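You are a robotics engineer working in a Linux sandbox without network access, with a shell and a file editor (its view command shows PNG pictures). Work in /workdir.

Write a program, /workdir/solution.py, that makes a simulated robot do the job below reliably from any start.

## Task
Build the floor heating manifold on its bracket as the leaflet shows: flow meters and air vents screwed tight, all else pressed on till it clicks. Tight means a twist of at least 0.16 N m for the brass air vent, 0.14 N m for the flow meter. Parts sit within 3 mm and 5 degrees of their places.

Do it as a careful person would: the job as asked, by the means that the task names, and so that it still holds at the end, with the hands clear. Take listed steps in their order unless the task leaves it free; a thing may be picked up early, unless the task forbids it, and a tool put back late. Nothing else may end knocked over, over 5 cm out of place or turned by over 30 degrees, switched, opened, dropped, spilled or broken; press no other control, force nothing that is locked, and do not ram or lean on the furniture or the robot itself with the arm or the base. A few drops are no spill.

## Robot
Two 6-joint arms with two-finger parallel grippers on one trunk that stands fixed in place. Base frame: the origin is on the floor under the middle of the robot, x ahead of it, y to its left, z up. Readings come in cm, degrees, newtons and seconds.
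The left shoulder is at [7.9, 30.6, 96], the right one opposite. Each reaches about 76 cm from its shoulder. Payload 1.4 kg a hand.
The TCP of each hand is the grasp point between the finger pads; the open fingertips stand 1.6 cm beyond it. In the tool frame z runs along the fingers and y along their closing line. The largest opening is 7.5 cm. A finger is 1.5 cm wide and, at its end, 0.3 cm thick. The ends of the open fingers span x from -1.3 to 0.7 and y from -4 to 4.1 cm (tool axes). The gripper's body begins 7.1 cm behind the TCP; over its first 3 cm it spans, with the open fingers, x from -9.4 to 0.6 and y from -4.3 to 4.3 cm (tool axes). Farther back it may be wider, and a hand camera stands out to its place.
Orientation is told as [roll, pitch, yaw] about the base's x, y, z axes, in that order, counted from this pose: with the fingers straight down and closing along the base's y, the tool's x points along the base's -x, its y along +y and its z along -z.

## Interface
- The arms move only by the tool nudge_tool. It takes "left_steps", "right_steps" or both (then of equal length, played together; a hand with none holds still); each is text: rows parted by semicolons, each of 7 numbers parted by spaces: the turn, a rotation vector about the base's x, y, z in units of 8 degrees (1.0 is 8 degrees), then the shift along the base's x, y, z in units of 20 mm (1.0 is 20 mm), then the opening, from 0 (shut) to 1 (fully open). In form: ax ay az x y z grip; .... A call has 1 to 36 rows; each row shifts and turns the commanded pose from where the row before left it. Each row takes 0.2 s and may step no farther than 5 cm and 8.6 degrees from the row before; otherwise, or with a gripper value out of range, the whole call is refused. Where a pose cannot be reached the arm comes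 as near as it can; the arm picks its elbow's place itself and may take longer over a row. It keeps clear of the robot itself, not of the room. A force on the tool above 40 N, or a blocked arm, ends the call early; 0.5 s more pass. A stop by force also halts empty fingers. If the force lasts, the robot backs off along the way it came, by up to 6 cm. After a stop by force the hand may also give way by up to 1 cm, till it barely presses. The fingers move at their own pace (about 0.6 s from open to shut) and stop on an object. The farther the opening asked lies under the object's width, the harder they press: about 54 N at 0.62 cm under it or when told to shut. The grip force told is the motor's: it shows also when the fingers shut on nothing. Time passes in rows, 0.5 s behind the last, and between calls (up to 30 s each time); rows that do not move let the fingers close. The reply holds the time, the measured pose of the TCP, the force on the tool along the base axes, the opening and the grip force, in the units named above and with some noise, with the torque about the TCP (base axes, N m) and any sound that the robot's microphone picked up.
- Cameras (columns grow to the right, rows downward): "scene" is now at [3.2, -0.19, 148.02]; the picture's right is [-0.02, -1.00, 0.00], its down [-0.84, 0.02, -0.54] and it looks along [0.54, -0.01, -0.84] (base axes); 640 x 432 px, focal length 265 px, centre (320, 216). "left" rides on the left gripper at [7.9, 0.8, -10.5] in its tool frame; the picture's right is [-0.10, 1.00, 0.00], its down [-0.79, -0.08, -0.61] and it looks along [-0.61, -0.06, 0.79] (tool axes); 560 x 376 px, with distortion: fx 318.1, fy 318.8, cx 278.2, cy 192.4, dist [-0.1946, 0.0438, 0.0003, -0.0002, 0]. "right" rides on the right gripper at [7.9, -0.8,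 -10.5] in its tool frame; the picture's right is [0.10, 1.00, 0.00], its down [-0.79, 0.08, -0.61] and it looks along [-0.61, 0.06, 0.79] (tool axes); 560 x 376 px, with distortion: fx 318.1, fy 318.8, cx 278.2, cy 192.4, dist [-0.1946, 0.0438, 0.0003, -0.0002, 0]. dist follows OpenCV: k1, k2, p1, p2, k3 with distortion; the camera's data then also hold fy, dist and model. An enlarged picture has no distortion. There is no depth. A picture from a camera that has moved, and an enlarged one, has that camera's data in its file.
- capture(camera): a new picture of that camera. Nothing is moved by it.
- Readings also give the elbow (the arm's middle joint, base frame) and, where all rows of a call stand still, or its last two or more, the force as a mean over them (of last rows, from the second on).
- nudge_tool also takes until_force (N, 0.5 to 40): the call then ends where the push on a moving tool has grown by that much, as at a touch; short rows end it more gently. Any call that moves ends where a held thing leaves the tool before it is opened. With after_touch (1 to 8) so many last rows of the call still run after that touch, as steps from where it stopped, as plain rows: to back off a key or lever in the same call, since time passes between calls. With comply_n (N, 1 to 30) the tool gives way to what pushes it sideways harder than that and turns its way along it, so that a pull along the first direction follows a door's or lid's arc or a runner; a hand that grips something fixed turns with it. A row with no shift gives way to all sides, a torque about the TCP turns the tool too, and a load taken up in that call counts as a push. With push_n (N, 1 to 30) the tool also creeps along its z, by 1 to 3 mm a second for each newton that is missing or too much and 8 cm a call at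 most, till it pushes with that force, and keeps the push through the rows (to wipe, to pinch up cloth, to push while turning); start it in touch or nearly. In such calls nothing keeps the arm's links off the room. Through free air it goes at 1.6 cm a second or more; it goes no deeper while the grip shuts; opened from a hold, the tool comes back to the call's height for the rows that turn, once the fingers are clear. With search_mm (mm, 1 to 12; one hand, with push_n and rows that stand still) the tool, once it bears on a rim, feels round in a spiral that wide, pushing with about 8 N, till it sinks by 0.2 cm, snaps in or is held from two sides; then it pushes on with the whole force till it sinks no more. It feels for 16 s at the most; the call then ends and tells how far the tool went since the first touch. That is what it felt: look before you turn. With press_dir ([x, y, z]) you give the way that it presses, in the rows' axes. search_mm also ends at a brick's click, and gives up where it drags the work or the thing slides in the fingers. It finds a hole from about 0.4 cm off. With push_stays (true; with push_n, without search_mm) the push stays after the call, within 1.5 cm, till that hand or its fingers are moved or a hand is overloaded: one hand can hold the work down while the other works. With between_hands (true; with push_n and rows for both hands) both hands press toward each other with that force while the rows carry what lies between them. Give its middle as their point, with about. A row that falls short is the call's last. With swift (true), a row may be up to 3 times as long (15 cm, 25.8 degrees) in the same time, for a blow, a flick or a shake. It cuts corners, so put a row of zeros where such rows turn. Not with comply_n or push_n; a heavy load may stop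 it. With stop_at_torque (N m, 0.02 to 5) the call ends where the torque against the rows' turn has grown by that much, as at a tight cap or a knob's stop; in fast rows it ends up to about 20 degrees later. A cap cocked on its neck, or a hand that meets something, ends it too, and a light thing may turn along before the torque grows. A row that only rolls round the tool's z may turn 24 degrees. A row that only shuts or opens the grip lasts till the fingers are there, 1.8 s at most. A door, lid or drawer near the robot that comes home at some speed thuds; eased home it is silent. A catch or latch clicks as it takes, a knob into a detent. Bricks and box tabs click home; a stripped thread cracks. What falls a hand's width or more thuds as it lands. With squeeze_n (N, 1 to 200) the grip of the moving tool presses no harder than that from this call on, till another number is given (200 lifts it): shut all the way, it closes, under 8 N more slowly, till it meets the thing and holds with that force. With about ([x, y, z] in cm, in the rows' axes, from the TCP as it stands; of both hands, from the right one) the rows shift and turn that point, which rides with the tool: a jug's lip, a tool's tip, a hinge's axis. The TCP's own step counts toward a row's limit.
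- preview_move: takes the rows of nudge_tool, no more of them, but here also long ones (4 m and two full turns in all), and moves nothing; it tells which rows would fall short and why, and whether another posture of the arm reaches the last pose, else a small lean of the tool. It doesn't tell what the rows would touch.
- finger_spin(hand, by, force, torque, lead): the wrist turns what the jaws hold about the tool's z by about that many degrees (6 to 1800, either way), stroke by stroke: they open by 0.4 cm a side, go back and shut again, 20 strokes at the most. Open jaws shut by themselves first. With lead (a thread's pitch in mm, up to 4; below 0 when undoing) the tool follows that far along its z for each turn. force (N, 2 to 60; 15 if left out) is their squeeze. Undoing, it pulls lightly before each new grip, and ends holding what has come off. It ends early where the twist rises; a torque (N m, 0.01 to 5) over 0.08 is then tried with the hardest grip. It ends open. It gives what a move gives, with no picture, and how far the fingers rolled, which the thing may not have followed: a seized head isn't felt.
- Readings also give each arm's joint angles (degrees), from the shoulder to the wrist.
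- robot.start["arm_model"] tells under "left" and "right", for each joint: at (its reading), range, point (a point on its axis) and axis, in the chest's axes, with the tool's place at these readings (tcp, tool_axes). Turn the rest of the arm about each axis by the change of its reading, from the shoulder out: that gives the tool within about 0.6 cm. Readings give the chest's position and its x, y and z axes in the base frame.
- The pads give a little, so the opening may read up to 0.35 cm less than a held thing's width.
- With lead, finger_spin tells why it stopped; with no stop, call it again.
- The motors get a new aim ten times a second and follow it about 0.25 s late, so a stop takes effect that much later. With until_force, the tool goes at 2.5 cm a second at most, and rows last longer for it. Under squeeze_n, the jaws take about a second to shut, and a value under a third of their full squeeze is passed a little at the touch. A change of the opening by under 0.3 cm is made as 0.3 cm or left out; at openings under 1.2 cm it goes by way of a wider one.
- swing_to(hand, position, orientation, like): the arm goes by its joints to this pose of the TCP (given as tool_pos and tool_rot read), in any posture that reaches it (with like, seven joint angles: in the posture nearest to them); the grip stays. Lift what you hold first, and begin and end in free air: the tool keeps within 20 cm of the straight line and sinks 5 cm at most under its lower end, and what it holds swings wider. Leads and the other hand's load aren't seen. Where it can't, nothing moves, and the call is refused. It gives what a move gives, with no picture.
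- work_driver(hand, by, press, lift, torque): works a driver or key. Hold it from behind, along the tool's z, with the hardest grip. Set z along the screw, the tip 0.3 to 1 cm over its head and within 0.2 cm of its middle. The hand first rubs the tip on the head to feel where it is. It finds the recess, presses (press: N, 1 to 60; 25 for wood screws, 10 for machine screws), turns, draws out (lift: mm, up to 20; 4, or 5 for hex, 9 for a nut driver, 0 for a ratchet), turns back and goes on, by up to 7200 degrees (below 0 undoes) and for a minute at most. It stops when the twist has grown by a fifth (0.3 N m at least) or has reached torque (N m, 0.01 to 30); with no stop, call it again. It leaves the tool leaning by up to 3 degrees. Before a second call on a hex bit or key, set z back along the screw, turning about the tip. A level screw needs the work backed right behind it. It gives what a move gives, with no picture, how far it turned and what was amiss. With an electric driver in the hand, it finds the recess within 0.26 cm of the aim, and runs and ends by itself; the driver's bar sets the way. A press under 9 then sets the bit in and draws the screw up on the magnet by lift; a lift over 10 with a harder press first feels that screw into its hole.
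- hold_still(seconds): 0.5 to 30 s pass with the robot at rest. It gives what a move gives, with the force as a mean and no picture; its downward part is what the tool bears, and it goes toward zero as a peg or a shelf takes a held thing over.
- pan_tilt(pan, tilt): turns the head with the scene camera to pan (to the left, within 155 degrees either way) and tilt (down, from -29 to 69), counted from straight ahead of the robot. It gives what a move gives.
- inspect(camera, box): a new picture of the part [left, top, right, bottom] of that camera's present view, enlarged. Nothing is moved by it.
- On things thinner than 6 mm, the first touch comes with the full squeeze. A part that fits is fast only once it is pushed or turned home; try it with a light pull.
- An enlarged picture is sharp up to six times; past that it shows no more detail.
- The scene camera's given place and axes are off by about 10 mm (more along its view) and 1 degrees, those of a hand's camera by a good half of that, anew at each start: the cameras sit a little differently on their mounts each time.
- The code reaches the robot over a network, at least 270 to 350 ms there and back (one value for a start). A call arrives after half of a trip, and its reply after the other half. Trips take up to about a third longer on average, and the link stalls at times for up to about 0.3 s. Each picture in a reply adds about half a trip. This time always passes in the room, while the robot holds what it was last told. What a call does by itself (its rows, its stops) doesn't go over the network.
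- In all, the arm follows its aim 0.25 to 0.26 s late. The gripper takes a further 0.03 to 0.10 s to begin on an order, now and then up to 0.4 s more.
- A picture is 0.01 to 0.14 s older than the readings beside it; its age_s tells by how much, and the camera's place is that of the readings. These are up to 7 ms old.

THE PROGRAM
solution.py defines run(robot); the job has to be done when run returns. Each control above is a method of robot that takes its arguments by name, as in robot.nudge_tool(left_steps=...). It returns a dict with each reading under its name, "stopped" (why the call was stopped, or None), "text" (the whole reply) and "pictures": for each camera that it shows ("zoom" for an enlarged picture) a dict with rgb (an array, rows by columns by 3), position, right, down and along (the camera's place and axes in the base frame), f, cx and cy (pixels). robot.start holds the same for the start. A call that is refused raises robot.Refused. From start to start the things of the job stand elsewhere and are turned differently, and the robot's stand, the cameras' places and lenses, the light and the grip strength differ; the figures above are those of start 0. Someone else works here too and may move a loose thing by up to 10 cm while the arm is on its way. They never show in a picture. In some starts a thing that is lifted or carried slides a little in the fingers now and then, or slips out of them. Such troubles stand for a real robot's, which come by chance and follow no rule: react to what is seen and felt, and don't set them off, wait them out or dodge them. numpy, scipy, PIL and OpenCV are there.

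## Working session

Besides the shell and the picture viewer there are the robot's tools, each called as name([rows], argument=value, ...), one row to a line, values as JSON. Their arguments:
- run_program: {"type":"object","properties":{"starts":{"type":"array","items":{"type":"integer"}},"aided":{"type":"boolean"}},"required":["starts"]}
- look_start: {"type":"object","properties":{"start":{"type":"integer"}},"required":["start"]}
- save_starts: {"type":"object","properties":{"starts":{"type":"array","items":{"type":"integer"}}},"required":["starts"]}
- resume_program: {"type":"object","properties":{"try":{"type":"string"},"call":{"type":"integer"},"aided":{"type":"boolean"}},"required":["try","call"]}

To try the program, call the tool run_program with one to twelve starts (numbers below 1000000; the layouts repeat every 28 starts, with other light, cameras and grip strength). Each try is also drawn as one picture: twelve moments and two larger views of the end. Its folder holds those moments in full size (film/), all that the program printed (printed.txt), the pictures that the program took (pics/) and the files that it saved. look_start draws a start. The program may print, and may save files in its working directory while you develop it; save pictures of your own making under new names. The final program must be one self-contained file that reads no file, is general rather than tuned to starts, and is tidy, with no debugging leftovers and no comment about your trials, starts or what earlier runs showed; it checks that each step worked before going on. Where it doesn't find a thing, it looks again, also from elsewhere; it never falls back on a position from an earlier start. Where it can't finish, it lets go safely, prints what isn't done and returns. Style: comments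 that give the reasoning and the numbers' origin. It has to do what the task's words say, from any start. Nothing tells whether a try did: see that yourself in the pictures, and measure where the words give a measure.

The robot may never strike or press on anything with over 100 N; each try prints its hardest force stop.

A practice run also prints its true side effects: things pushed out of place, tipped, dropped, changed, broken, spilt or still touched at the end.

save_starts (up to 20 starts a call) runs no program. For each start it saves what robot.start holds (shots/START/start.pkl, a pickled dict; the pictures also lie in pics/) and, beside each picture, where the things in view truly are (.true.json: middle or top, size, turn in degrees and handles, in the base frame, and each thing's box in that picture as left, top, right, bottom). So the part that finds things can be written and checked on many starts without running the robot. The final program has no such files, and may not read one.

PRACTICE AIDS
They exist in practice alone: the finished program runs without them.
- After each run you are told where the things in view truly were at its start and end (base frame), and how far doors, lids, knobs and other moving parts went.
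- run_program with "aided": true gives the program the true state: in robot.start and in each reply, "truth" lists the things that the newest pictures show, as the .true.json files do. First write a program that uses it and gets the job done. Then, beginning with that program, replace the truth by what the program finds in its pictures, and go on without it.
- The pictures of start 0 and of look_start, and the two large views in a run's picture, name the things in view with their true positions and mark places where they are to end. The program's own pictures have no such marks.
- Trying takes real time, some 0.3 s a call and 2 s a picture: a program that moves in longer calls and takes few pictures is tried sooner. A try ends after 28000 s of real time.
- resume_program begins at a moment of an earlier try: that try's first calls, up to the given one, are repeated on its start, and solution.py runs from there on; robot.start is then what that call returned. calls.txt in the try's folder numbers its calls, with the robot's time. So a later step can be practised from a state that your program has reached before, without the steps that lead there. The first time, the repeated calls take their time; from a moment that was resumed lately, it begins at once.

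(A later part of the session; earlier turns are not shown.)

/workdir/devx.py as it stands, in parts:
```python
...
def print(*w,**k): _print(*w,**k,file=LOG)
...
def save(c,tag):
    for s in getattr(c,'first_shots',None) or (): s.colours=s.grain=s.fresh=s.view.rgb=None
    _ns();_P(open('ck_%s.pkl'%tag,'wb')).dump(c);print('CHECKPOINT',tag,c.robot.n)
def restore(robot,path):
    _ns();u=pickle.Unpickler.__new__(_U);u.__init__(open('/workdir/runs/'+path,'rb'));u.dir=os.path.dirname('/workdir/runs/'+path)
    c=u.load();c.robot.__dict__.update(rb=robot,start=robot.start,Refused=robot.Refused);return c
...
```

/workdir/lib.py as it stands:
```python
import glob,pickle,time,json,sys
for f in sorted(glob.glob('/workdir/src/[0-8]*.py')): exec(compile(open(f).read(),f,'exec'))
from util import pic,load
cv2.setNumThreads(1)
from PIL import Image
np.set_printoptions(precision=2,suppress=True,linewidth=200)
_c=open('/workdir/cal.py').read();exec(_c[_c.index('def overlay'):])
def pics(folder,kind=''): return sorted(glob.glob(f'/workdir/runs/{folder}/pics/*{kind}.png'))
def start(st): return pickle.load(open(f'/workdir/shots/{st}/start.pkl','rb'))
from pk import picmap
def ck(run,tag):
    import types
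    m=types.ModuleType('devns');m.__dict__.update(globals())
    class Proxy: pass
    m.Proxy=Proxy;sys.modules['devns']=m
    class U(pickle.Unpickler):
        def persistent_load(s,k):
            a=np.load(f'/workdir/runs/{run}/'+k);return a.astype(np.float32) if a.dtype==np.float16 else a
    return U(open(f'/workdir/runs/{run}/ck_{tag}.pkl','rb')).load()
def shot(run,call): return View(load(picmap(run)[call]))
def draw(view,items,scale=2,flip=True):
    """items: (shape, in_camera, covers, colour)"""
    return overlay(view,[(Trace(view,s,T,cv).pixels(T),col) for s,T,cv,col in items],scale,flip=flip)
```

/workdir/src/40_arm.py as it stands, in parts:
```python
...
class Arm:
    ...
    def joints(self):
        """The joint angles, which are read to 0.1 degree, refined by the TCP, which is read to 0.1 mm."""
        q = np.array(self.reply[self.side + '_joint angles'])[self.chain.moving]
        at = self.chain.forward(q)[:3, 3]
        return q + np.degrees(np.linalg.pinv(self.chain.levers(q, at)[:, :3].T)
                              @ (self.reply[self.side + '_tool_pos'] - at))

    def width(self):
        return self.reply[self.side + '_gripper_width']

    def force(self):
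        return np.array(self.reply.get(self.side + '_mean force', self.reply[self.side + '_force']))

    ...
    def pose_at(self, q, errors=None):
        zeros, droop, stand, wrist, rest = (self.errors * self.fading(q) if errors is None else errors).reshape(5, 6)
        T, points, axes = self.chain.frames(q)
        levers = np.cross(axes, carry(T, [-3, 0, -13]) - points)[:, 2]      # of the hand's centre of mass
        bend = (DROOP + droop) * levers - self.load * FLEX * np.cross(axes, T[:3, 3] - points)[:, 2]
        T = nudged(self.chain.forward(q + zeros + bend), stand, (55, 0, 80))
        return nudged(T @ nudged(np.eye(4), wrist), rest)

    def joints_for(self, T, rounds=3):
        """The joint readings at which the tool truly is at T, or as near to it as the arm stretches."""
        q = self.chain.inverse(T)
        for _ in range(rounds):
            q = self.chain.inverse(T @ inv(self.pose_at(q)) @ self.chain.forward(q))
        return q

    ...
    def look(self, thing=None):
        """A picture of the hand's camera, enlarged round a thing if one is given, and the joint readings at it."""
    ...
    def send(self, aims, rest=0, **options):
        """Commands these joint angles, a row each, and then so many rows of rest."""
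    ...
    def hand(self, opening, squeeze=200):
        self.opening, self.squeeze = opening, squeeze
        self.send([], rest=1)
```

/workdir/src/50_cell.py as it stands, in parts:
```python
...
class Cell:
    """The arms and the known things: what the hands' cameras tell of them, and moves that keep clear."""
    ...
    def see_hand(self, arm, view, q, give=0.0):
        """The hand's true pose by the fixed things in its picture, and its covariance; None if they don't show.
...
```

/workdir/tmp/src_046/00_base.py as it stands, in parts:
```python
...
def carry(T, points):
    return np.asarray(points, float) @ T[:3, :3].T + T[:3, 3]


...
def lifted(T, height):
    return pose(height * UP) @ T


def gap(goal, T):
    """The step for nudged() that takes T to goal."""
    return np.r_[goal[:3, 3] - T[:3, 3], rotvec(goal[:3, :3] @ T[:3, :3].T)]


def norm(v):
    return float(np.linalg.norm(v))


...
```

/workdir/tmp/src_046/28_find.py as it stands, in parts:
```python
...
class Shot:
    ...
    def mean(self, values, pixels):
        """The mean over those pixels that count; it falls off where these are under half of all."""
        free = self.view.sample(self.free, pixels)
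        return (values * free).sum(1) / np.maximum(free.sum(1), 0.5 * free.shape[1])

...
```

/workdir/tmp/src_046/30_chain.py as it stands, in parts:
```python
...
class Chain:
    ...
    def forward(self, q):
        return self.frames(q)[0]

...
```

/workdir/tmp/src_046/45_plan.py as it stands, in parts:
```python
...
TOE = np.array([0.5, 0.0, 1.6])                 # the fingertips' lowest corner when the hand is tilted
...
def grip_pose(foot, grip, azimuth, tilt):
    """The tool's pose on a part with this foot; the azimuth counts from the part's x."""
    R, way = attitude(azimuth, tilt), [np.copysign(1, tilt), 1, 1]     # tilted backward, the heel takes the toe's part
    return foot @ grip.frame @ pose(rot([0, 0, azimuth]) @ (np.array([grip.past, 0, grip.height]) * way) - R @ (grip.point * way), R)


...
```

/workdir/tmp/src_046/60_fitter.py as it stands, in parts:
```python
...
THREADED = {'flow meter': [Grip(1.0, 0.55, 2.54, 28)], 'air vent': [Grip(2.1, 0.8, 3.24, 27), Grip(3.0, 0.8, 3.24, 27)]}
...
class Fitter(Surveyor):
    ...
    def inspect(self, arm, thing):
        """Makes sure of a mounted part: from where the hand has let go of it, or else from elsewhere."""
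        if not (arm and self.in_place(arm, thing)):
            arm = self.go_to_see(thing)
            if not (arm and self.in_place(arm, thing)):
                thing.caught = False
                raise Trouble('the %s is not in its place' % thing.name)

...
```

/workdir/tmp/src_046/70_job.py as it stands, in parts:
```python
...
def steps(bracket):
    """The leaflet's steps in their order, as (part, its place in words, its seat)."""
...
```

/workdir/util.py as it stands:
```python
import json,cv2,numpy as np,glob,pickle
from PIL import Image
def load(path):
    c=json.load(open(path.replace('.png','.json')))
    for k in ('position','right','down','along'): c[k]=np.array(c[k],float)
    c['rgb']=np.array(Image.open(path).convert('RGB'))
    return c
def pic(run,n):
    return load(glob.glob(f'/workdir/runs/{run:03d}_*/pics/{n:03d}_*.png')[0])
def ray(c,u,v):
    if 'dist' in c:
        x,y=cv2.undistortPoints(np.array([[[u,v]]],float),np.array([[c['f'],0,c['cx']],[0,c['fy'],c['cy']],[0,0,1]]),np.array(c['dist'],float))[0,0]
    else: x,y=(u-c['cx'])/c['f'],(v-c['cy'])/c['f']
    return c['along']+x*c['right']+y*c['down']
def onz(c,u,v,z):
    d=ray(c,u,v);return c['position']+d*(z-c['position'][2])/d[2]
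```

View /workdir/tmp/m.png

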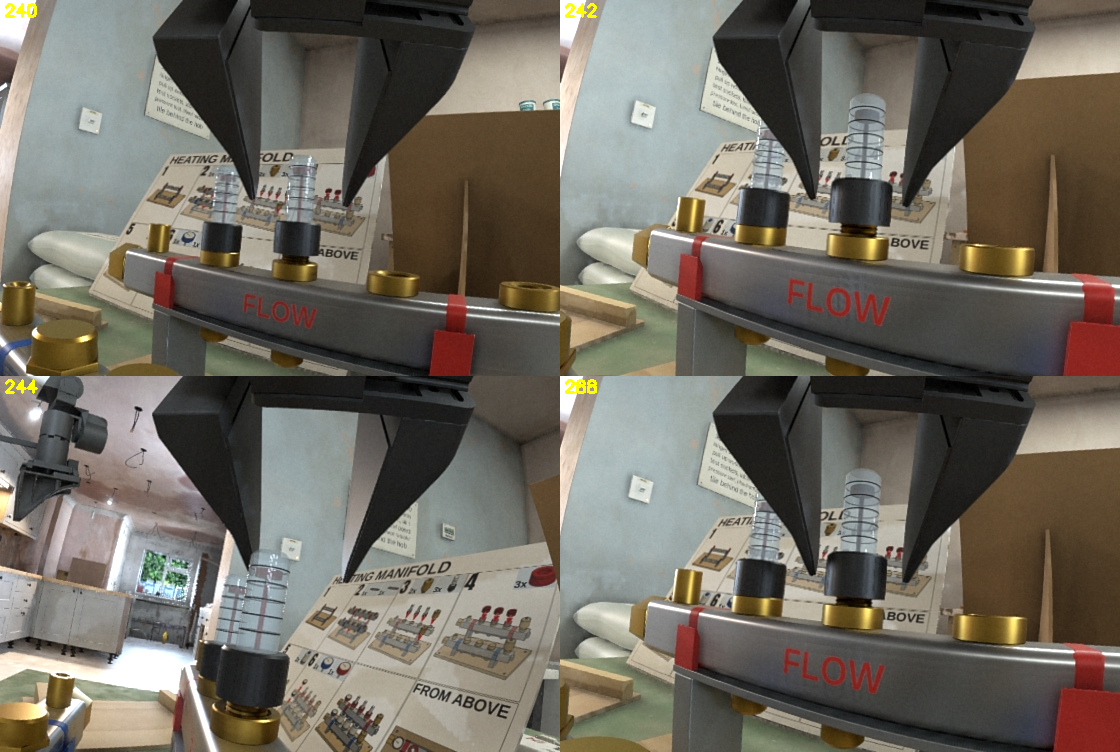

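```bash
cd /workdir; cat > t71.py <<'E'
from lib import *
import collections
np.set_printoptions(precision=1,linewidth=200,suppress=True)
for d in sorted(glob.glob('runs/051_start*')):
    r=d[5:]
    S=pickle.load(open(d+'/sends.pkl','rb'));c=ck(r,'prep')
    G=collections.OrderedDict()
    for s in S:
        if 'turn' in s['caller'] and len(s['aims'])>6 and norm(s['q']-s['goal'])>0:
            ch=c.arms[s['side']].chain;e=gap(ch.forward(s['q']),ch.forward(s['goal']))
            A=np.array(s['aims'])
            key=(s['side'][0],tuple(np.round(s['goal']/5).astype(int)*5))
            G.setdefault(key,[]).append((e,s['q']-s['goal'],A))
    for k,v in G.items():
        if len(v)<3: continue
        A=v[0][2]
        print(r[4:],k[0],len(v),len(A),'elbow',A[0,2].round(),A[:,2].max().round(),A[-1,2].round(),'maxstep',np.abs(np.diff(A,axis=0)).max(0),'err',np.mean([x[0][:3] for x in v],0),'dq',np.mean([x[1] for x in v],0))
E
python t71.py | cut -c1-190
```

```text
start56 r 12 11 elbow 58.0 73.0 44.0 maxstep [ 1.7  5.3 11.1 10.3  7.5  7.6] err [-0.   0.1 -0.1] dq [-0.   0.2 -0.3  0.3 -0.5 -0.7]
start56 r 11 12 elbow 56.0 73.0 44.0 maxstep [ 1.5  5.3 10.8 10.3  6.9  8.1] err [-0.1  0.1 -0.1] dq [ 0.1  0.   0.  -0.  -0.4 -0.8]
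start56 r 9 16 elbow 68.0 104.0 65.0 maxstep [ 2.3  5.6 12.  15.6  8.9 11.1] err [-0.   0.  -0.2] dq [-0.   0.1  0.2 -0.3 -0.5 -0.8]
start56 r 8 16 elbow 101.0 111.0 70.0 maxstep [ 1.6  4.8  8.7 11.4  6.4 10.6] err [ 0.1  0.1 -0. ] dq [ 0.   0.1 -0.  -0.4  0.  -1. ]
start60 l 10 13 elbow 61.0 81.0 44.0 maxstep [ 1.7  6.3 13.  12.7  7.6  8.8] err [ 0.1  0.1 -0.2] dq [-0.1  0.1  0.1 -0.3  0.5  1.3]
start60 r 11 12 elbow 64.0 78.0 37.0 maxstep [ 1.9  7.5 15.9 14.4  8.1  8.5] err [-0.1  0.  -0.1] dq [ 0.1  0.7 -1.6  1.4 -0.1 -0.9]
start60 r 9 14 elbow 61.0 87.0 49.0 maxstep [ 1.9  6.3 13.3 13.9  8.2  9.2] err [-0.1  0.  -0.1] dq [ 0.1 -0.2  0.6 -0.4 -0.2 -1.2]
start60 r 9 14 elbow 73.0 103.0 79.0 maxstep [ 2.4  4.1  9.4 12.3  9.3  8.7] err [-0.2 -0.1 -0.1] dq [ 0.  -0.1  0.2  0.4 -0.1 -0.6]
start60 r 8 16 elbow 94.0 105.0 63.0 maxstep [ 1.5  5.1  9.6 11.8  6.4 10.5] err [-0. -0.  0.] dq [ 0.   0.1 -0.2  0.   0.  -1.1]
start63 r 11 12 elbow 71.0 84.0 47.0 maxstep [ 1.9  6.2 13.2 13.2  8.1  8.7] err [-0.1  0.1 -0.1] dq [ 0.   0.3 -0.6  0.5 -0.6 -1. ]
start63 r 10 13 elbow 76.0 92.0 55.0 maxstep [ 2.   5.6 11.9 13.3  8.2  9.4] err [-0.1  0.1 -0.1] dq [ 0.   0.3 -0.6  0.6 -0.5 -0.8]
start63 r 7 15 elbow 62.0 104.0 78.0 maxstep [ 2.3  5.9 12.9 16.4  8.9 11.4] err [-0.1  0.1 -0.2] dq [-0.   0.1  0.1  0.1 -0.5 -0.6]
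start63 r 10 13 elbow 50.0 68.0 40.0 maxstep [1.1 4.9 9.7 8.9 5.5 8.3] err [ 0.1  0.1 -0.1] dq [ 0.   0.1  0.1 -0.3 -0.1 -0.7]
start63 r 8 16 elbow 107.0 114.0 64.0 maxstep [ 1.7  5.3  9.5 11.7  6.5 10.6] err [-0.1  0.1 -0.1] dq [ 0.1  0.1  0.   0.  -0.2 -0.8]
start69 r 11 12 elbow 71.0 83.0 44.0 maxstep [ 1.9  6.7 14.2 13.9  8.1  8.8] err [-0.1  0.  -0.2] dq [-0.  -0.3  0.8 -0.5 -0.5 -1. ]
start69 r 10 13 elbow 77.0 92.0 54.0 maxstep [ 2.   5.9 12.5 13.9  8.2  9.6] err [-0.1  0.  -0.1] dq [ 0.1  0.  -0.   0.2 -0.3 -0.9]
start69 r 8 15 elbow 59.0 98.0 71.0 maxstep [ 2.1  6.  12.4 14.6  8.3 10.4] err [-0.  -0.1 -0.2] dq [-0.1  0.4 -0.5  0.7 -0.3 -0.5]
start69 r 10 14 elbow 78.0 112.0 93.0 maxstep [ 2.6  4.5 10.3 14.9  9.5 10.7] err [-0.  -0.1 -0.2] dq [-0.   0.2 -0.4  0.8  0.  -0.3]
start69 r 8 16 elbow 105.0 114.0 73.0 maxstep [ 1.7  4.7  8.5 11.2  6.5 10.6] err [-0.1 -0.  -0.1] dq [-0.  -0.1  0.4 -0.4 -0.1 -0.8]
start70 l 10 13 elbow 61.0 81.0 38.0 maxstep [ 1.9  7.9 16.6 15.2  8.1  8.9] err [ 0.   0.1 -0.2] dq [-0.   0.2 -0.1 -0.   0.3  0.8]
start70 r 11 12 elbow 65.0 79.0 39.0 maxstep [ 1.9  7.1 15.1 14.   8.1  8.5] err [-0.1  0.1 -0. ] dq [ 0.1  0.2 -0.5  0.4 -0.3 -1.1]
start70 r 9 14 elbow 63.0 88.0 50.0 maxstep [ 2.   6.1 12.9 13.7  8.2  9.3] err [-0.1  0.  -0.1] dq [-0.   0.   0.   0.  -0.5 -1.1]
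start70 r 9 14 elbow 75.0 104.0 80.0 maxstep [ 2.4  4.1  9.3 12.2  9.3  8.6] err [-0.1 -0.  -0.1] dq [ 0.  -0.1  0.4 -0.2 -0.3 -0.8]
start70 r 8 16 elbow 95.0 106.0 64.0 maxstep [ 1.5  5.   9.4 11.6  6.4 10.5] err [ 0.   0.1 -0.1] dq [ 0.  -0.1  0.3 -0.7 -0.  -1. ]
start71 r 13 10 elbow 61.0 72.0 48.0 maxstep [1.8 4.6 9.8 9.2 8.1 6.7] err [-0.1  0.1 -0.1] dq [ 0.   0.1 -0.2  0.4 -0.5 -0.5]
start71 r 11 12 elbow 71.0 84.0 47.0 maxstep [ 1.9  6.1 12.9 13.1  8.1  8.7] err [-0.1  0.1 -0.1] dq [ 0.1 -0.1  0.3 -0.3 -0.5 -0.9]
start71 r 9 15 elbow 63.0 98.0 63.0 maxstep [ 2.2  5.1 11.2 13.6  8.8  9.5] err [-0.1  0.1 -0.2] dq [ 0.  -0.1  0.2  0.2 -0.6 -0.8]
start71 r 9 15 elbow 67.0 108.0 84.0 maxstep [ 2.5  5.7 12.7 17.4  9.4 11.9] err [-0.1  0.  -0.2] dq [-0.  -0.   0.3  0.1 -0.6 -0.4]
start71 r 8 16 elbow 98.0 109.0 68.0 maxstep [ 1.6  4.8  8.9 11.4  6.4 10.5] err [-0.1  0.1 -0. ] dq [ 0.1 -0.1  0.3 -0.4 -0.2 -1.1]
start72 r 10 12 elbow 66.0 79.0 39.0 maxstep [ 1.7  7.1 14.7 13.5  7.5  8.8] err [ 0.1  0.  -0.1] dq [ 0.1  0.3  0.  -0.5  0.4 -0.8]
start72 r 9 15 elbow 59.0 94.0 57.0 maxstep [ 2.   5.5 11.7 13.4  8.2  9.6] err [ 0.  -0.1  0.1] dq [-0.  -0.  -0.  -0.2  0.2 -1.2]
start72 r 8 15 elbow 70.0 109.0 86.0 maxstep [ 2.5  5.4 12.3 17.1  9.4 11.8] err [-0.  -0.1 -0.1] dq [-0.1 -0.1  0.5 -0.6 -0.5 -0.8]
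start72 r 8 16 elbow 104.0 111.0 60.0 maxstep [ 1.6  5.7 10.3 12.2  6.5 10.7] err [-0.1 -0.  -0.1] dq [-0.   0.3 -0.3  0.2 -0.2 -0.9]
start73 l 10 13 elbow 66.0 86.0 50.0 maxstep [ 1.9  5.9 12.5 13.   8.2  8.8] err [ 0.1  0.2 -0.2] dq [-0.1  0.   0.2 -0.   0.8  0.8]
start73 r 7 11 elbow 49.0 68.0 34.0 maxstep [ 1.8  7.2 15.1 12.3  8.   7. ] err [-1.8 -0.7 -2.7] dq [ 0.1  2.2 -1.5  6.5 -1.5 -0.2]
start73 r 10 14 elbow 66.0 91.0 48.0 maxstep [ 2.1  7.1 15.1 15.6  8.7  9.5] err [ 0.  -0.  -0.1] dq [ 0.   0.3 -0.2 -0.   0.1 -0.6]
start73 r 8 16 elbow 80.0 99.0 62.0 maxstep [ 1.5  4.8  9.3 11.1  6.3  9.9] err [-0.1 -0.  -0. ] dq [ 0.1  0.2 -0.1  0.2  0.2 -1.2]
start73 l 7 7 elbow 55.0 84.0 84.0 maxstep [ 2.   4.8 10.6 10.8  8.7  7.2] err [ 0.   0.2 -0. ] dq [-0.2 -0.1  0.7 -1.   0.1  0.7]
start85 r 12 11 elbow 53.0 68.0 38.0 maxstep [ 1.6  6.1 12.7 11.   7.5  7.5] err [-0.1  0.1 -0.1] dq [ 0.   0.1 -0.3  0.4 -0.7 -0.6]
start85 r 10 13 elbow 69.0 86.0 45.0 maxstep [ 1.9  6.8 14.3 14.5  8.2  9.3] err [-0.1  0.1 -0. ] dq [ 0.  -0.1  0.2 -0.2 -0.5 -1.1]
start85 r 9 14 elbow 62.0 92.0 65.0 maxstep [ 2.   4.7 10.1 11.9  8.2  8.9] err [-0.   0.1 -0.1] dq [ 0.   0.3 -0.5  0.5 -0.4 -0.8]
start85 r 10 14 elbow 69.0 106.0 87.0 maxstep [ 2.5  5.  11.2 15.4  9.4 10.6] err [-0.1 -0.  -0.1] dq [ 0.1  0.1 -0.2  0.5 -0.  -0.7]
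start85 r 8 16 elbow 99.0 109.0 66.0 maxstep [ 1.6  5.   9.2 11.6  6.4 10.6] err [-0.   0.1 -0. ] dq [ 0.1 -0.1  0.2 -0.4 -0.1 -0.9]
start86 r 13 10 elbow 53.0 67.0 41.0 maxstep [ 1.8  5.2 11.   9.6  8.   6.6] err [-0.1  0.1 -0.1] dq [ 0.1  0.4 -1.   1.1 -0.4 -0.7]
start86 r 11 12 elbow 65.0 80.0 41.0 maxstep [ 1.9  7.  14.7 13.7  8.1  8.5] err [-0.1  0.1 -0.1] dq [ 0.1 -0.   0.1 -0.  -0.4 -1.1]
start86 r 9 14 elbow 62.0 89.0 51.0 maxstep [ 2.   6.  12.8 13.6  8.2  9.2] err [-0.1  0.  -0.1] dq [-0.   0.  -0.1  0.1 -0.5 -1.1]
start86 r 10 14 elbow 74.0 104.0 80.0 maxstep [ 2.4  4.2  9.6 12.5  9.3  8.8] err [-0.1  0.  -0.2] dq [-0.   0.2 -0.2  0.5 -0.5 -0.8]
start86 r 8 16 elbow 94.0 106.0 64.0 maxstep [ 1.6  5.   9.4 11.6  6.4 10.5] err [-0.   0.  -0.1] dq [ 0.   0.3 -0.4  0.2 -0.1 -1. ]
start87 r 10 13 elbow 59.0 77.0 38.0 maxstep [ 1.5  7.1 14.4 13.   6.9  8.9] err [-0. -0. -0.] dq [-0.   0.2 -0.4  0.2 -0.4 -1. ]
start87 r 10 13 elbow 58.0 78.0 54.0 maxstep [1.3 4.1 8.2 8.6 6.3 8.3] err [-0.1  0.  -0.1] dq [ 0.  -0.2  0.6 -0.5 -0.3 -1. ]
start87 r 9 15 elbow 71.0 106.0 81.0 maxstep [ 2.2  4.9 10.4 13.9  8.4 10.7] err [-0.1 -0.  -0.1] dq [-0.   0.1  0.   0.  -0.2 -0.8]
start87 r 8 16 elbow 52.0 79.0 48.0 maxstep [1.1 4.8 9.2 9.4 5.6 8.9] err [ 0.  -0.  -0.1] dq [ 0.   0.1  0.2 -0.5  0.2 -0.7]
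start87 r 8 16 elbow 112.0 121.0 83.0 maxstep [ 1.8  4.3  7.5 10.7  6.6 10.7] err [-0.   0.  -0.1] dq [ 0.1  0.   0.2 -0.4  0.1 -1.1]
start88 l 8 15 elbow 59.0 89.0 36.0 maxstep [ 2.   9.2 19.3 18.4  8.2 10.6] err [ 0.2 -0.1  0.1] dq [-0.  -0.6  1.6 -2.4 -0.2  1. ]
start88 r 11 12 elbow 63.0 78.0 37.0 maxstep [ 1.9  7.5 15.8 14.3  8.1  8.5] err [-0.   0.1 -0.1] dq [ 0.   0.1 -0.2  0.1 -0.4 -1.1]
start88 r 9 14 elbow 61.0 87.0 49.0 maxstep [ 1.9  6.2 13.2 13.8  8.2  9.2] err [-0.   0.  -0.1] dq [-0.  -0.1  0.4 -0.5 -0.3 -1.1]
start88 r 9 14 elbow 73.0 103.0 79.0 maxstep [ 2.4  4.2  9.5 12.3  9.3  8.6] err [-0.  -0.1 -0.1] dq [-0.  -0.   0.2 -0.2 -0.2 -0.8]
start88 r 8 16 elbow 93.0 105.0 63.0 maxstep [ 1.5  5.1  9.6 11.8  6.4 10.5] err [ 0. -0.  0.] dq [ 0.   0.4 -0.7  0.5  0.1 -0.8]
```

```bash
cd /workdir; cat devx.py; cat res.sh; cat mk.sh; cat tmp/exp_full.py; cat tmp/exp_inject.py; cat lib.py
```

```text
import pickle,time,os,sys,json
np.set_printoptions(precision=2,suppress=True,linewidth=200)
NAMES={'red flow bar':'red bar','blue return bar':'blue bar','flow meter':'flow meter','red locking collar':'collar','brass air vent':'air vent','white valve head':'valve head','red thermometer':'red thermometer','blue thermometer':'blue thermometer'}
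def said(t): return [l for l in t.split('\n') if l and not l.startswith(('left_','right_','chest','head','time','stops so','hardest press','left joints allow','right joints allow'))]
class Proxy:
    def __init__(s,robot,n=0): s.rb=robot;s.n=n;s.start=robot.start;s.Refused=robot.Refused;s.truth=[];s.t=0
    def __getattr__(s,k):
        if k.startswith('__') or k=='rb': raise AttributeError(k)
        def f(**kw):
            s.n+=1;r=getattr(s.rb,k)(**kw)
            if 'truth' in r and k in('capture','inspect'): s.truth=r['truth']
            s.t=r.get('time',s.t)
            if k=='nudge_tool' and said(r['text']):
                print('   [%d] SAID'%s.n,said(r['text']))
                if any(w in r['text'] for w in('out of reach','limit at','blocked','leant')): print('[%d 0] state'%s.n,*[(x,r[x]) for x in r if x.startswith([y for y in kw if y.endswith('steps')][0][:4]) and x[-4:] in('gles','_pos','orce')])
            return r
        return f
    def __getstate__(s): return dict(n=s.n,t=s.t,truth=[])
LOG=open('log.txt','a',buffering=1) if os.path.basename(os.getcwd())!='workdir' or __name__!='lib' else None
_print=print
def print(*w,**k): _print(*w,**k,file=LOG)
def say(*w): print(*w);_print(*w)
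def _note(self,*w): print('[%d %.0f]'%(self.robot.n,self.robot.t),*[round(float(x),2) if isinstance(x,(float,np.floating)) else x for x in w])
Cell.note=_note
def _ns():
    import types;m=types.ModuleType('devns');m.__dict__.update(globals());sys.modules['devns']=m
    for v in list(globals().values()):
        if isinstance(v,type) and v.__module__ in('<run_path>','devns','__main__'): v.__module__='devns'
class _P(pickle.Pickler):
    def persistent_id(s,o):
        if isinstance(o,np.ndarray) and o.nbytes>100000:
            import hashlib;k='blob_%s.npy'%hashlib.md5(np.ascontiguousarray(o).tobytes()).hexdigest()[:12]
            if not os.path.exists(k): np.save(k,o.astype(np.float16) if o.dtype==np.float32 else o)
            return k
def save(c,tag):
    for s in getattr(c,'first_shots',None) or (): s.colours=s.grain=s.fresh=s.view.rgb=None
    _ns();_P(open('ck_%s.pkl'%tag,'wb')).dump(c);print('CHECKPOINT',tag,c.robot.n)
def restore(robot,path):
    _ns();u=pickle.Unpickler.__new__(_U);u.__init__(open('/workdir/runs/'+path,'rb'));u.dir=os.path.dirname('/workdir/runs/'+path)
    c=u.load();c.robot.__dict__.update(rb=robot,start=robot.start,Refused=robot.Refused);return c
class _U(pickle.Unpickler):
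    def persistent_load(s,k):
        a=np.load(s.dir+'/'+k);return a.astype(np.float32) if a.dtype==np.float16 else a
def show(a,tag):
    r=a.reply;k=a.side;T=a.here()
    print('[%d %.0f]'%(a.robot.n,r['time']),tag,'err',gap(T,a.pose_at(a.goal)),'p',T[:3,3],'F',a.force(),r[k+'_torque'],r[k+'_gripper_width'],r[k+'_finger_force'])
def truth(c,name,near=None):
    ts=[t for t in c.robot.truth if NAMES.get(t['name'])==name]
    if near is not None: ts=sorted(ts,key=lambda t:norm(np.array(t['centre'])-near))[:1]
    print('   TRUTH',name,*['%s yaw %s tilt %s z %s;'%(t['centre'],t['yaw'],t['tilt'],t['foot_top_z']) for t in ts])
def hzoom(c,arm,P,k=3):
    v=arm.robot.start['pictures'][arm.side] if 0 else None
    p=carry(inv(arm.here()@arm.mount),P);u,w=278+300*p[0]/p[2],192+300*p[1]/p[2];a,b=280/k,188/k
    u=np.clip(u,a,560-a);w=np.clip(w,b,376-b)
    return c.robot.inspect(camera=arm.side,box=[int(u-a),int(w-b),int(u+a),int(w+b)])
def up(T,h): return nudged(T,[0,0,h,0,0,0])
def err(a,goal,tag=''):
    T=a.here();print('[%d %.0f]'%(a.robot.n,a.reply['time']),tag,'off',gap(T,goal),'F',a.force(),a.reply[a.side+'_torque'],a.width(),'bias',a.bias)

LOOKS=[];SENDS=[]
_see=Cell.see_hand
def _see_hand(self,arm,view,q,give=0.0):
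    r=_see(self,arm,view,q,give)
    LOOKS.append(dict(call=self.robot.n,side=arm.side,q=q,way=arm.way.copy(),aim=arm.aim.copy(),trail=list(getattr(arm,'trail',[]))[-6:],load=arm.load,give=give,seen=r,T=arm.pose_at(q),mount=arm.mount,width=arm.width(),
        held=arm.held and (arm.held.name,arm.hold.copy()),force=arm.force(),things=[(t.name,t.pose.copy(),t.fixed) for t in self.things if t is not arm.held],truth=self.robot.truth))
    return r
Cell.see_hand=_see_hand
_send=Arm.send
def _send2(self,aims,rest=0,**o):
    try: _send(self,aims,rest,**o)
    finally:
        self.trail=(getattr(self,'trail',[])+[self.joints()])[-8:];r=self.reply;k=self.side
        SENDS.append(dict(call=self.robot.n,side=k,aims=np.array(aims),rest=rest,aim=self.aim.copy(),goal=self.goal.copy(),q=self.joints(),raw=r[k+'_joint angles'],bias=self.bias.copy(),way=self.way.copy(),pos=r[k+'_tool_pos'],rot=r[k+'_tool_rot'],force=self.force(),width=self.width(),t=r['time'],opt=o,caller=[f.name for f in __import__('traceback').extract_stack()[-6:-1]],held=self.held and self.held.name))
Arm.send=_send2
def dump(): pickle.dump(LOOKS,open('looks.pkl','wb'));pickle.dump(SENDS,open('sends.pkl','wb'))
def tr(c,name,near):
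    ts=sorted([t for t in c.robot.truth if NAMES.get(t['name'])==name],key=lambda t:norm(np.array(t['centre'])-near))[:1]
    return ' '.join('%s t%s z%s'%(t['centre'][:2],t['tilt'],t['foot_top_z'][0]) for t in ts)
class Seq:
    def __init__(s,v): s.v=list(v)
    def __truediv__(s,o): return s.v.pop(0)/o
def emulate_drop(c,arm,goal,rng,tumble=None):
    """lets go early in the travel, the hand tipped a little so that the part tumbles"""
    path=c.route(arm,goal);k=min(int(rng.integers(3,9)),len(path)-2);path=path[:k+2]
    tumble=rng.choice([0,15,30,45]) if tumble is None else tumble
    if arm.held.shape.large(): tumble=min(tumble,15)
    ax=unit(np.r_[rng.normal(size=2),0])
    for sgn in (1,-1,0):
        try:
            p2=[arm.within_reach(nudged(lifted(arm.pose_at(q),1.0*abs(sgn)*min(i/k,1)),np.r_[0,0,0,sgn*tumble*ax*min(i/k,1)])) for i,q in enumerate(path)]
            if sgn==0 or all(c.clearance(arm,arm.pose_at(q))>0.3 for q in p2[1:]): break
        except Trouble: pass
    w=min(arm.width()+2,7.5);name=arm.held.name
    aims=[q+arm.bias for q in p2]
    n=0;T=arm.chain.forward(arm.aim);ops=[]
    for i,a in enumerate(aims):
        st=gap(arm.chain.forward(a),T);T=arm.chain.forward(a);ops+=[0 if i<k-1 else w]*(int(max(norm(st[:3])/4.9,norm(st[3:])/8.5))+1)
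    print('EMULATED DROP',name,'from',(arm.pose_at(p2[k])@arm.hold)[:3,3],'tumble',sgn*tumble)
    arm.opening=Seq(ops+[w]*9);arm.goal=p2[-1]
    try: arm.send(aims,rest=3)
    except Trouble as t: print('   (',t,')')
    arm.load=0.0;arm.opening=w
    arm.hand(0,arm.squeeze)
    raise Trouble('%s arm stopped: the held thing left the tool (emulated)'%arm.side)
def run(robot):
    try: go(robot)
    finally: dump()
res () 
{ 
    ( cat tmp/exp_full.py tmp/exp_res.py;
    echo "CK='$1';STEPS=$2" ) > exp.py;
    ./mk.sh
}
res "$@"
#!/bin/bash
cd /workdir; cat src/[0-8]*.py devx.py exp.py > solution.py; python -m py_compile solution.py
_do=Job.do_step
def _do_step(self,name,where,seat):
    i=[k for k,s in enumerate(self.steps) if s[2] is seat][0]
    print('=== STEP',i,name,where);t0=self.robot.t
    ok=_do(self,name,where,seat)
    print('DONE' if ok else 'FAILED',i,name,'%.0f s'%(self.robot.t-t0),tr(self,name,seat[:3,3]))
    save(self,str(i));return ok
Job.do_step=_do_step
_prep=Job.prepare
def _prepare(self): _prep(self);save(self,'prep')
Job.prepare=_prepare
def go(robot):
    c=Job(Proxy(robot));left=c.build();say('LEFT',[s[:2] for s in left],'t',c.robot.t)
RNG=[None];ARMED=[False];SEEN=set();RATE=0.3
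_travel=Cell.travel
def _travel2(self,arm,goal,rest=3):
    if ARMED[0] and arm.held:
        ARMED[0]=False;emulate_drop(self,arm,goal,RNG[0],RNG[0].choice([0,15,30]))
    _travel(self,arm,goal,rest)
Cell.travel=_travel2
_survey=Surveyor.survey
def _survey2(self,wanted=None):
    _survey(self,wanted)
    if wanted:
        print('   TRUTH',wanted,[(t['centre'],t['tilt']) for t in self.robot.truth if NAMES.get(t['name'])==wanted],'KNOWN',[(t.middle(),round(lean_of(t.pose))) for t in self.named(wanted) if not t.level],'missing',[n for n in KIT if self.missing(n)])
Surveyor.survey=_survey2
_do2=Job.do_step
def _do_step2(self,name,where,seat):
    if (name,where) not in SEEN: SEEN.add((name,where));ARMED[0]=RNG[0].random()<RATE
    return _do2(self,name,where,seat)
Job.do_step=_do_step2
def go(robot):
    c=Job(Proxy(robot));c.prepare();RNG[0]=np.random.default_rng(int(abs(c.things[-1].pose[0,3])*1000))
    left=c.steps
    for stage in STAGES:
        for name in stage*ROUNDS:
            for step in [s for s in left if s[0]==name]:
                if name=='collar' and any(s[0]=='flow meter' and s[1].split()[0]==step[1].split()[0] for s in left): continue
                if not c.do_step(*step): break
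                left=[o for o in left if o is not step]
        if any('bar' in s[0] for s in left): break
    c.free_hands();say('LEFT',[s[:2] for s in left],'t',c.robot.t)
import glob,pickle,time,json,sys
for f in sorted(glob.glob('/workdir/src/[0-8]*.py')): exec(compile(open(f).read(),f,'exec'))
from util import pic,load
cv2.setNumThreads(1)
from PIL import Image
np.set_printoptions(precision=2,suppress=True,linewidth=200)
_c=open('/workdir/cal.py').read();exec(_c[_c.index('def overlay'):])
def pics(folder,kind=''): return sorted(glob.glob(f'/workdir/runs/{folder}/pics/*{kind}.png'))
def start(st): return pickle.load(open(f'/workdir/shots/{st}/start.pkl','rb'))
from pk import picmap
def ck(run,tag):
    import types
    m=types.ModuleType('devns');m.__dict__.update(globals())
    class Proxy: pass
    m.Proxy=Proxy;sys.modules['devns']=m
    class U(pickle.Unpickler):
        def persistent_load(s,k):
            a=np.load(f'/workdir/runs/{run}/'+k);return a.astype(np.float32) if a.dtype==np.float16 else a
    return U(open(f'/workdir/runs/{run}/ck_{tag}.pkl','rb')).load()
def shot(run,call): return View(load(picmap(run)[call]))
def draw(view,items,scale=2,flip=True):
    """items: (shape, in_camera, covers, colour)"""
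    return overlay(view,[(Trace(view,s,T,cv).pixels(T),col) for s,T,cv,col in items],scale,flip=flip)
```

```bash
cd /workdir; cat > tmp/exp_73.py <<'E'
def go(robot):
    c=restore(robot,'051_start73/ck_2.pkl');c.robot.n=247
    S={s['call']:s for s in pickle.load(open('/workdir/runs/051_start73/sends.pkl','rb'))}
    a=c.arms['right'];a.reply=robot.start;a.aim=S[247]['aim'];a.opening=0;a.squeeze=28
    def rep(tag,q):
        r=a.reply;print(tag,'q-aim',a.joints()-q,'err',gap(a.chain.forward(a.joints()),a.chain.forward(q)),'F',a.force(),a.width(),r['time'])
    rep('start',a.aim)
    for k,q in enumerate(S[248]['aims']):
        a.send([q],rest=1);rep(k,q)
        if k in (3,5,7,10): c.robot.inspect(camera='scene',box=[200,90,440,252]);a.look()
E
cp tmp/exp_73.py exp.py; ./mk.sh; sed -n 245,250p runs/051_start73/calls.txt
```

```text
245 522.2 s nudge_tool
246 523.8 s nudge_tool
247 525.6 s nudge_tool
248 529.8 s nudge_tool
249 531.1 s nudge_tool
250 534.1 s nudge_tool
```

resume_program(try="051_start73", call=247, aided=true)

```text
start 73: the program ran to its end; ended at 543 s after 19 calls; force stops 0; side effects: heat meter is still touched; picture: runs/052_start73/film.png
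truly, at the start (base frame, cm): red flow bar middle [53.0, 31.8, 78.3], turned 24.0 degrees; blue return bar middle [56.2, 24.5, 78.3], turned 24.0 degrees; flow meter middle [62.9, -21.2, 78.6], turned -75.0 degrees; flow meter middle [64.5, -27.0, 78.6], turned -75.0 degrees; flow meter middle [66.0, -32.8, 78.6], turned -75.0 degrees; red locking collar middle [44.3, 4.1, 74.9], turned -94.0 degrees; red locking collar middle [44.5, -3.1, 74.9], turned -111.0 degrees; red locking collar middle [42.5, -14.9, 74.9], turned -82.0 degrees; brass air vent middle [57.1, -22.8, 78.3], turned -75.0 degrees; brass air vent middle [60.3, -34.3, 78.3], turned -75.0 degrees; white valve head middle [41.1, -20.8, 76.7], turned -79.0 degrees; white valve head middle [42.1, -30.2, 76.7], turned -104.0 degrees; white valve head middle [40.9, -39.6, 76.7], turned -94.0 degrees; red thermometer middle [50.8, -24.5, 75.8], turned -75.0 degrees; blue thermometer middle [54.0, -36.1, 75.8], turned -75.0 degrees; bar rest middle [55.3, 28.5, 75.3], turned -66.0 degrees
truly, at the end (base frame, cm): red flow bar middle [62.5, -0.8, 84.3], turned -90.0 degrees; blue return bar middle [52.5, -0.7, 80.3], turned -90.0 degrees; flow meter middle [62.5, -1.5, 89.4], turned 157.0 degrees; flow meter middle [62.5, 4.0, 89.0], turned -76.0 degrees; red locking collar middle [44.3, 4.1, 74.9], turned -94.0 degrees; red locking collar middle [44.5, -3.1, 74.9], turned -111.0 degrees; red locking collar middle [42.5, -14.9, 74.9], turned -82.0 degrees; brass air vent middle [60.3, -34.3, 78.3], turned -75.0 degrees; white valve head middle [41.1, -20.8, 76.7], turned -79.0 degrees; white valve head middle [42.1, -30.2, 76.7], turned -104.0 degrees; white valve head middle [40.9, -39.6, 76.7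], turned -94.0 degrees; red thermometer middle [50.8, -24.5, 75.8], turned -75.0 degrees; blue thermometer middle [54.0, -36.1, 75.8], turned -75.0 degrees; drilled parts block middle [58.4, -28.6, 75.1], turned -75.0 degrees; manifold leaflet middle [83.8, 20.0, 87.3], turned -87.0 degrees; wiring chart middle [84.0, -24.0, 87.2], turned 90.0 degrees
```

```bash
cd /workdir; cat runs/052_start73/log.txt | cut -c1-200; ls runs/052_start73/pics | tail -9; python - <<'E'
from PIL import Image
import glob
fs=sorted(glob.glob('/workdir/runs/052_start73/pics/*.png'))[-8:]
M=Image.new('RGB',(4*400,2*270))
for i,f in enumerate(fs):
    im=Image.open(f).convert('RGB')
    if 'right' in f: im=im.rotate(180)
    M.paste(im.resize((400,270)),((i//2)*400,(i%2)*270))
M.save('/workdir/tmp/m.png')
E
```

```text
start q-aim [-0.33  0.17 -0.38 -1.46  0.5   0.47] err [ 0.75 -0.25  0.3   0.28 -1.33 -0.93] F [0.04 0.09 0.78] 2.49 525.6
0 q-aim [-0.38 -1.07  0.34 -4.92 -0.27  0.02] err [ 1.56  0.15  2.2   1.99 -5.28 -0.18] F [-5.9 -6.   8.6] 2.5 526.8
1 q-aim [-0.61 -1.2   1.48 -3.17 -1.77 -0.27] err [ 0.52 -0.05  1.24  1.88 -2.52  0.93] F [-10.4  -8.9   7.8] 2.48 528.1
2 q-aim [-0.47 -0.29  0.19  3.17 -1.43 -0.68] err [-0.93 -0.55 -0.61 -0.67  2.78  1.05] F [-8.2 -6.6  7.7] 2.49 529.4
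3 q-aim [-0.31 -0.39  0.21  3.25 -1.07 -0.15] err [-0.96 -0.47 -0.61 -0.71  3.    0.63] F [-12.5  -9.6   8.8] 2.48 530.6
4 q-aim [-0.19 -0.53  0.57  2.89 -0.75  0.21] err [-0.99 -0.43 -0.66 -0.69  2.93  0.29] F [-14.4  -8.1   8. ] 2.48 532.6
5 q-aim [-0.05 -0.56  0.64  2.38 -0.29  0.45] err [-0.86 -0.37 -0.54 -0.63  2.4  -0.1 ] F [-14.   -6.6   6.2] 2.48 533.8
6 q-aim [-0.   -0.84  0.25  2.33  0.57  0.59] err [-0.57 -0.45  0.1  -0.69  1.46 -0.81] F [-17.7  -7.6  11.7] 2.48 535.9
7 q-aim [ 0.15 -0.75  0.36  1.91  0.94  0.61] err [-0.55 -0.38  0.11 -0.8   1.04 -0.94] F [-14.8  -6.3   9.5] 2.49 537.0
8 q-aim [ 0.2  -0.64  0.3   1.84  1.1   0.78] err [-0.53 -0.36  0.11 -0.79  0.84 -1.08] F [-12.1  -4.    9. ] 2.49 539.2
9 q-aim [ 0.04 -0.48  0.    1.79  0.11  0.21] err [-0.43 -0.25  0.13 -0.62  1.02 -0.16] F [-8.  -2.2  4.8] 2.49 540.4
10 q-aim [-0.04  1.22 -0.01  4.65 -0.56 -0.28] err [-1.47 -0.92 -2.17 -3.17  5.15  0.47] F [ 3.6  3.1 -0.3] 2.52 541.6
297_right.png
300_zoom.json
300_zoom.png
301_right.json
301_right.png
305_zoom.json
305_zoom.png
306_right.json
306_right.png
```

View /workdir/tmp/m.png

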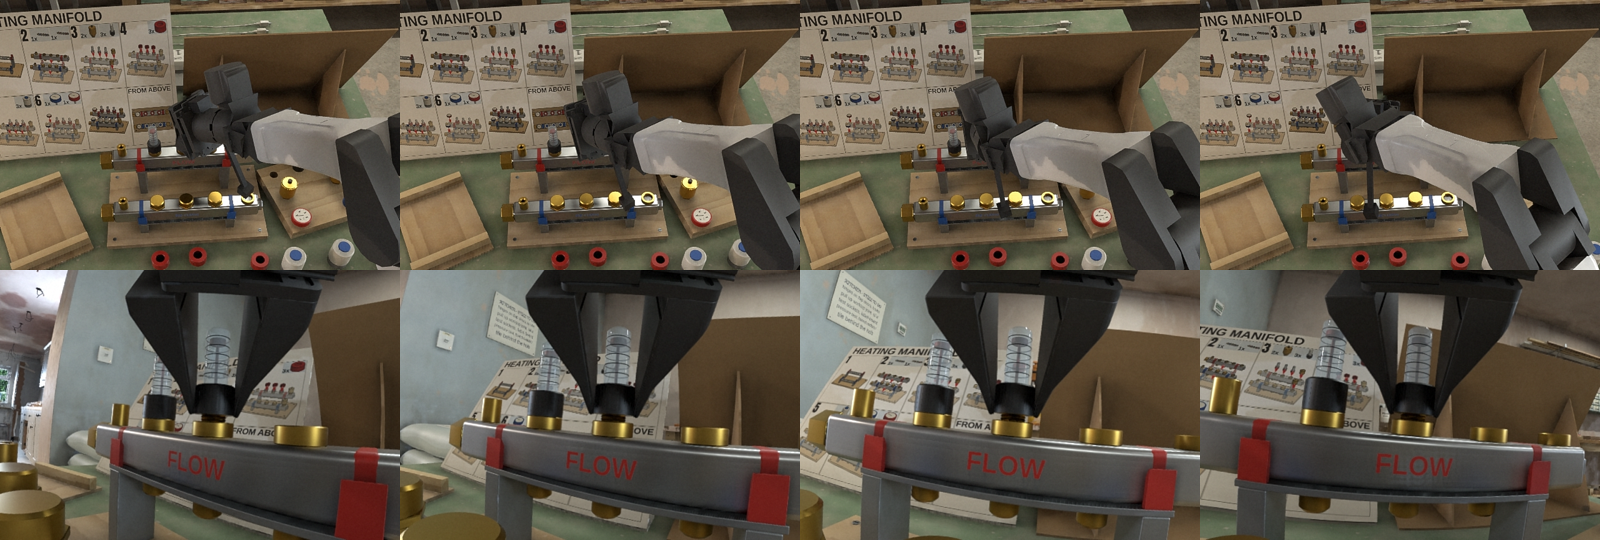

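```bash
cd /workdir; cat src/30_chain.py; cat > t72.py <<'E'
from lib import *
S={s['call']:s for s in pickle.load(open('runs/051_start73/sends.pkl','rb'))}
c=ck('051_start73','3');a=c.arms['right']
print(a.errors.reshape(5,6))
for q in [S[247]['aim']]+list(S[248]['aims']):
    print(q,carry(a.chain.forward(q),TOE),carry(a.pose_at(q),TOE))
seat=c.steps[3][2];foot=lifted(seat,.265);g=THREADED['flow meter'][0]
for az in np.linspace(67.5,-15,12):
    T=grip_pose(foot,g,az,60)
    print(az,[(round(a.joints_for(T,r)[2],1),round(norm(gap(a.pose_at(a.joints_for(T,r)),T)[:3]),2)) for r in (0,1,2,3,4,5,10)])
E
python t72.py | sed 's/np.float64//g'
```

```text
# ---------------------------------------------------------------- an arm's joints

def turn_about(axis, a, b):
    """The angle that turns a onto b about the axis."""
    return np.degrees(np.arctan2(axis @ np.cross(a, b), a @ b - (axis @ a) * (axis @ b)))


class Chain:
    """The six joints of one arm as robot.start's arm_model tells them: swivel, three pitches, wrist yaw, roll."""

    def __init__(self, model, chest):
        moving = self.moving = [i for i, axis in enumerate(model['axis']) if norm(axis) > 0.5]
        self.rest = np.array(model['at'])[moving]
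        self.limits = np.array(model['range'])[moving]
        self.points = np.array(model['point'])[moving] + chest
        self.axes = unit(np.array(model['axis'])[moving])
        axes = Rotation.from_matrix(np.array(model['tool_axes']).T).as_matrix()
        self.tool = pose(np.array(model['tcp']) + chest, axes)
        # The axes of the last two joints meet in the wrist's centre.
        self.wrist = self.points[5] + self.axes[5] * (self.axes[5] @ (self.points[4] - self.points[5]))

    def frames(self, q):
        """The tool's pose, and a point on each joint's axis with that axis."""
        R, shift, points, axes = np.eye(3), np.zeros(3), [], []
        for point, axis, angle in zip(self.points, self.axes, q - self.rest):
            points.append(R @ point + shift)
            axes.append(R @ axis)
            R = R @ rot(axis * angle)
            shift = points[-1] - R @ point
        return pose(shift, R) @ self.tool, np.array(points), np.array(axes)

    def forward(self, q):
        return self.frames(q)[0]

    def levers(self, q, point):
        """For each joint, how a point that rides on the tool moves (cm) and turns as the joint turns a radian."""
        _, points, axes = self.frames(q)
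        return np.hstack([np.cross(axes, point - points), axes])

    def inverse(self, T):
        """The joint angles for a pose of the tool, with the elbow up, or straight if the pose is too far off."""
        (base, shoulder, elbow, hinge), (swivel, pitch, yaw, roll) = self.points[:4], self.axes[[0, 1, 4, 5]]
        motion = T @ inv(self.tool)
        q0 = turn_about(swivel, self.wrist - base, carry(motion, self.wrist) - base)
        motion = nudged(motion, np.r_[0, 0, 0, -q0 * swivel], base)
        new_roll = motion[:3, :3] @ roll
        new_yaw = unit(np.cross(pitch, new_roll)) * np.sign(yaw @ np.cross(pitch, roll))
        total = turn_about(pitch, yaw, new_yaw)
        R = rot(total * pitch)
        q4 = turn_about(new_yaw, R @ roll, new_roll)
        q5 = turn_about(new_roll, new_yaw, motion[:3, :3] @ yaw)
        span = carry(motion, self.wrist) + R @ (hinge - self.wrist) - shoulder
        upper, fore = elbow - shoulder, hinge - elbow
        cosine = (span @ span - upper @ upper - fore @ fore) / (2 * norm(upper) * norm(fore))
        q2 = np.degrees(np.arccos(np.clip(cosine, -1, 1))) - turn_about(pitch, upper, fore)
        q1 = turn_about(pitch, upper + rot(q2 * pitch) @ fore, span)
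        q = self.rest + [q0, q1, q2, total - q1 - q2, q4, q5]
        middle = self.limits.mean(1)
        return middle + wrap(q - middle)
[[ 0.06 -0.43 -1.8  -5.19 -0.66  1.29]
 [ 0.   -0.01 -0.01 -0.   -0.    0.  ]
 [-4.11 -1.66 -0.18 -0.47 -0.57 -0.72]
 [ 0.02  0.02 -0.03  0.04  0.08 -0.01]
 [ 0.05 -0.01 -0.1  -0.03  0.11 -0.03]]
[ 17.59  70.32  32.88  35.17  48.01 -31.87] [63.93 -0.83 85.44] [61.38 -1.75 86.85]
[ 18.92  62.32  48.57  21.75  55.37 -24.82] [64.42 -0.79 85.91] [61.87 -1.63 87.54]
[ 20.28  58.21  57.23  14.07  62.57 -18.74] [64.48 -0.91 85.77] [61.94 -1.68 87.54]
[ 21.81  55.58  62.78   9.    70.15 -13.32] [64.54 -1.03 85.66] [62.   -1.72 87.54]
[23.46 53.94 66.2   5.87 77.97 -8.35] [64.58 -1.17 85.59] [62.05 -1.78 87.53]
[25.21 53.13 67.89  4.37 85.95 -3.61] [64.62 -1.31 85.55] [62.08 -1.84 87.52]
[26.98 53.07 67.94  4.9  93.98  1.05] [64.49 -1.52 85.41] [61.98 -1.96 87.35]
[ 28.75  54.47  66.06   7.17 101.94   5.8 ] [64.3  -1.75 84.72] [61.82 -2.11 86.57]
[ 30.43  56.    62.74  10.37 109.76  10.8 ] [64.31 -1.88 84.84] [61.81 -2.18 86.6 ]
[ 31.99  58.52  57.31  15.48 117.31  16.21] [64.29 -2.   85.01] [61.79 -2.24 86.63]
[ 33.39  62.49  48.83  23.14 124.49  22.28] [64.27 -2.12 85.21] [61.75 -2.32 86.66]
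[ 34.59  69.68  33.7   35.43 131.17  29.28] [64.24 -2.22 85.46] [61.67 -2.41 86.7 ]
67.5 [((66.7), 3.24), ((37.4), 0.5), ((34.5), 0.02), ((34.2), 0.01), ((34.2), 0.01), ((34.2), 0.01), ((34.2), 0.01)]
60.0 [((74.2), 3.32), ((51.3), 0.48), ((49.8), 0.02), ((49.7), 0.01), ((49.7), 0.01), ((49.7), 0.01), ((49.7), 0.01)]
52.5 [((79.6), 3.39), ((59.5), 0.48), ((58.4), 0.02), ((58.4), 0.0), ((58.4), 0.01), ((58.4), 0.01), ((58.4), 0.01)]
45.0 [((83.4), 3.44), ((64.9), 0.48), ((63.9), 0.02), ((63.9), 0.0), ((63.9), 0.0), ((63.9), 0.0), ((63.9), 0.0)]
37.5 [((85.8), 3.47), ((68.2), 0.48), ((67.4), 0.02), ((67.3), 0.0), ((67.3), 0.0), ((67.3), 0.0), ((67.3), 0.0)]
30.0 [((86.9), 3.48), ((69.9), 0.48), ((69.1), 0.02), ((69.0), 0.0), ((69.0), 0.0), ((69.0), 0.0), ((69.0), 0.0)]
22.5 [((86.8), 3.46), ((69.9), 0.48), ((69.1), 0.02), ((69.1), 0.0), ((69.1), 0.0), ((69.1), 0.0), ((69.1), 0.0)]
15.0 [((85.4), 3.42), ((68.5), 0.48), ((67.6), 0.02), ((67.6), 0.0), ((67.6), 0.0), ((67.6), 0.0), ((67.6), 0.0)]
7.5 [((82.8), 3.36), ((65.3), 0.48), ((64.4), 0.02), ((64.4), 0.0), ((64.3), 0.0), ((64.3), 0.0), ((64.3), 0.0)]
0.0 [((78.8), 3.28), ((60.2), 0.49), ((59.1), 0.02), ((59.0), 0.0), ((59.0), 0.0), ((59.0), 0.0), ((59.0), 0.0)]
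-7.5 [((73.0), 3.18), ((52.3), 0.49), ((50.8), 0.02), ((50.8), 0.01), ((50.8), 0.01), ((50.8), 0.01), ((50.8), 0.01)]
-15.0 [((65.1), 3.07), ((39.3), 0.5), ((36.6), 0.02), ((36.4), 0.01), ((36.4), 0.01), ((36.4), 0.01), ((36.4), 0.01)]
```

```bash
cd /workdir; cat > tmp/exp_73.py <<'E'
def go(robot):
    c=restore(robot,'051_start73/ck_3.pkl');c.robot.n=247
    S={s['call']:s for s in pickle.load(open('/workdir/runs/051_start73/sends.pkl','rb'))}
    a=c.arms['right'];a.reply=robot.start;a.aim=S[247]['aim'];a.opening=0;a.squeeze=28;a.lost=False
    Cell.note=lambda *w:None
    def rep(tag,q):
        v,qq=a.look();seen=c.see_hand(a,v,qq,give=0.5)
        r=a.reply;print(tag,'q-aim',a.joints()-q,'qq-q',(qq-a.joints()).round(1),'F',a.force().round(),'toe model',carry(a.pose_at(qq),TOE),'true',seen and carry(seen[0],TOE),seen and gap(seen[0],a.pose_at(qq))[3:].round(1))
    rep('start',a.aim)
    for k,q in enumerate(S[248]['aims']):
        a.send([q],rest=1);rep(k,q)
    a.send([],rest=5);rep('wait',q)
    a.hand(3.9);rep('open',q)
    for k,q in enumerate(S[250]['aims']):
        a.send([q],rest=1);rep(k,q)
    for k,q in enumerate(S[248]['aims']):
        a.send([q],rest=1);rep(k,q)
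E
cp tmp/exp_73.py exp.py; ./mk.sh
```

```text
(no output)
```

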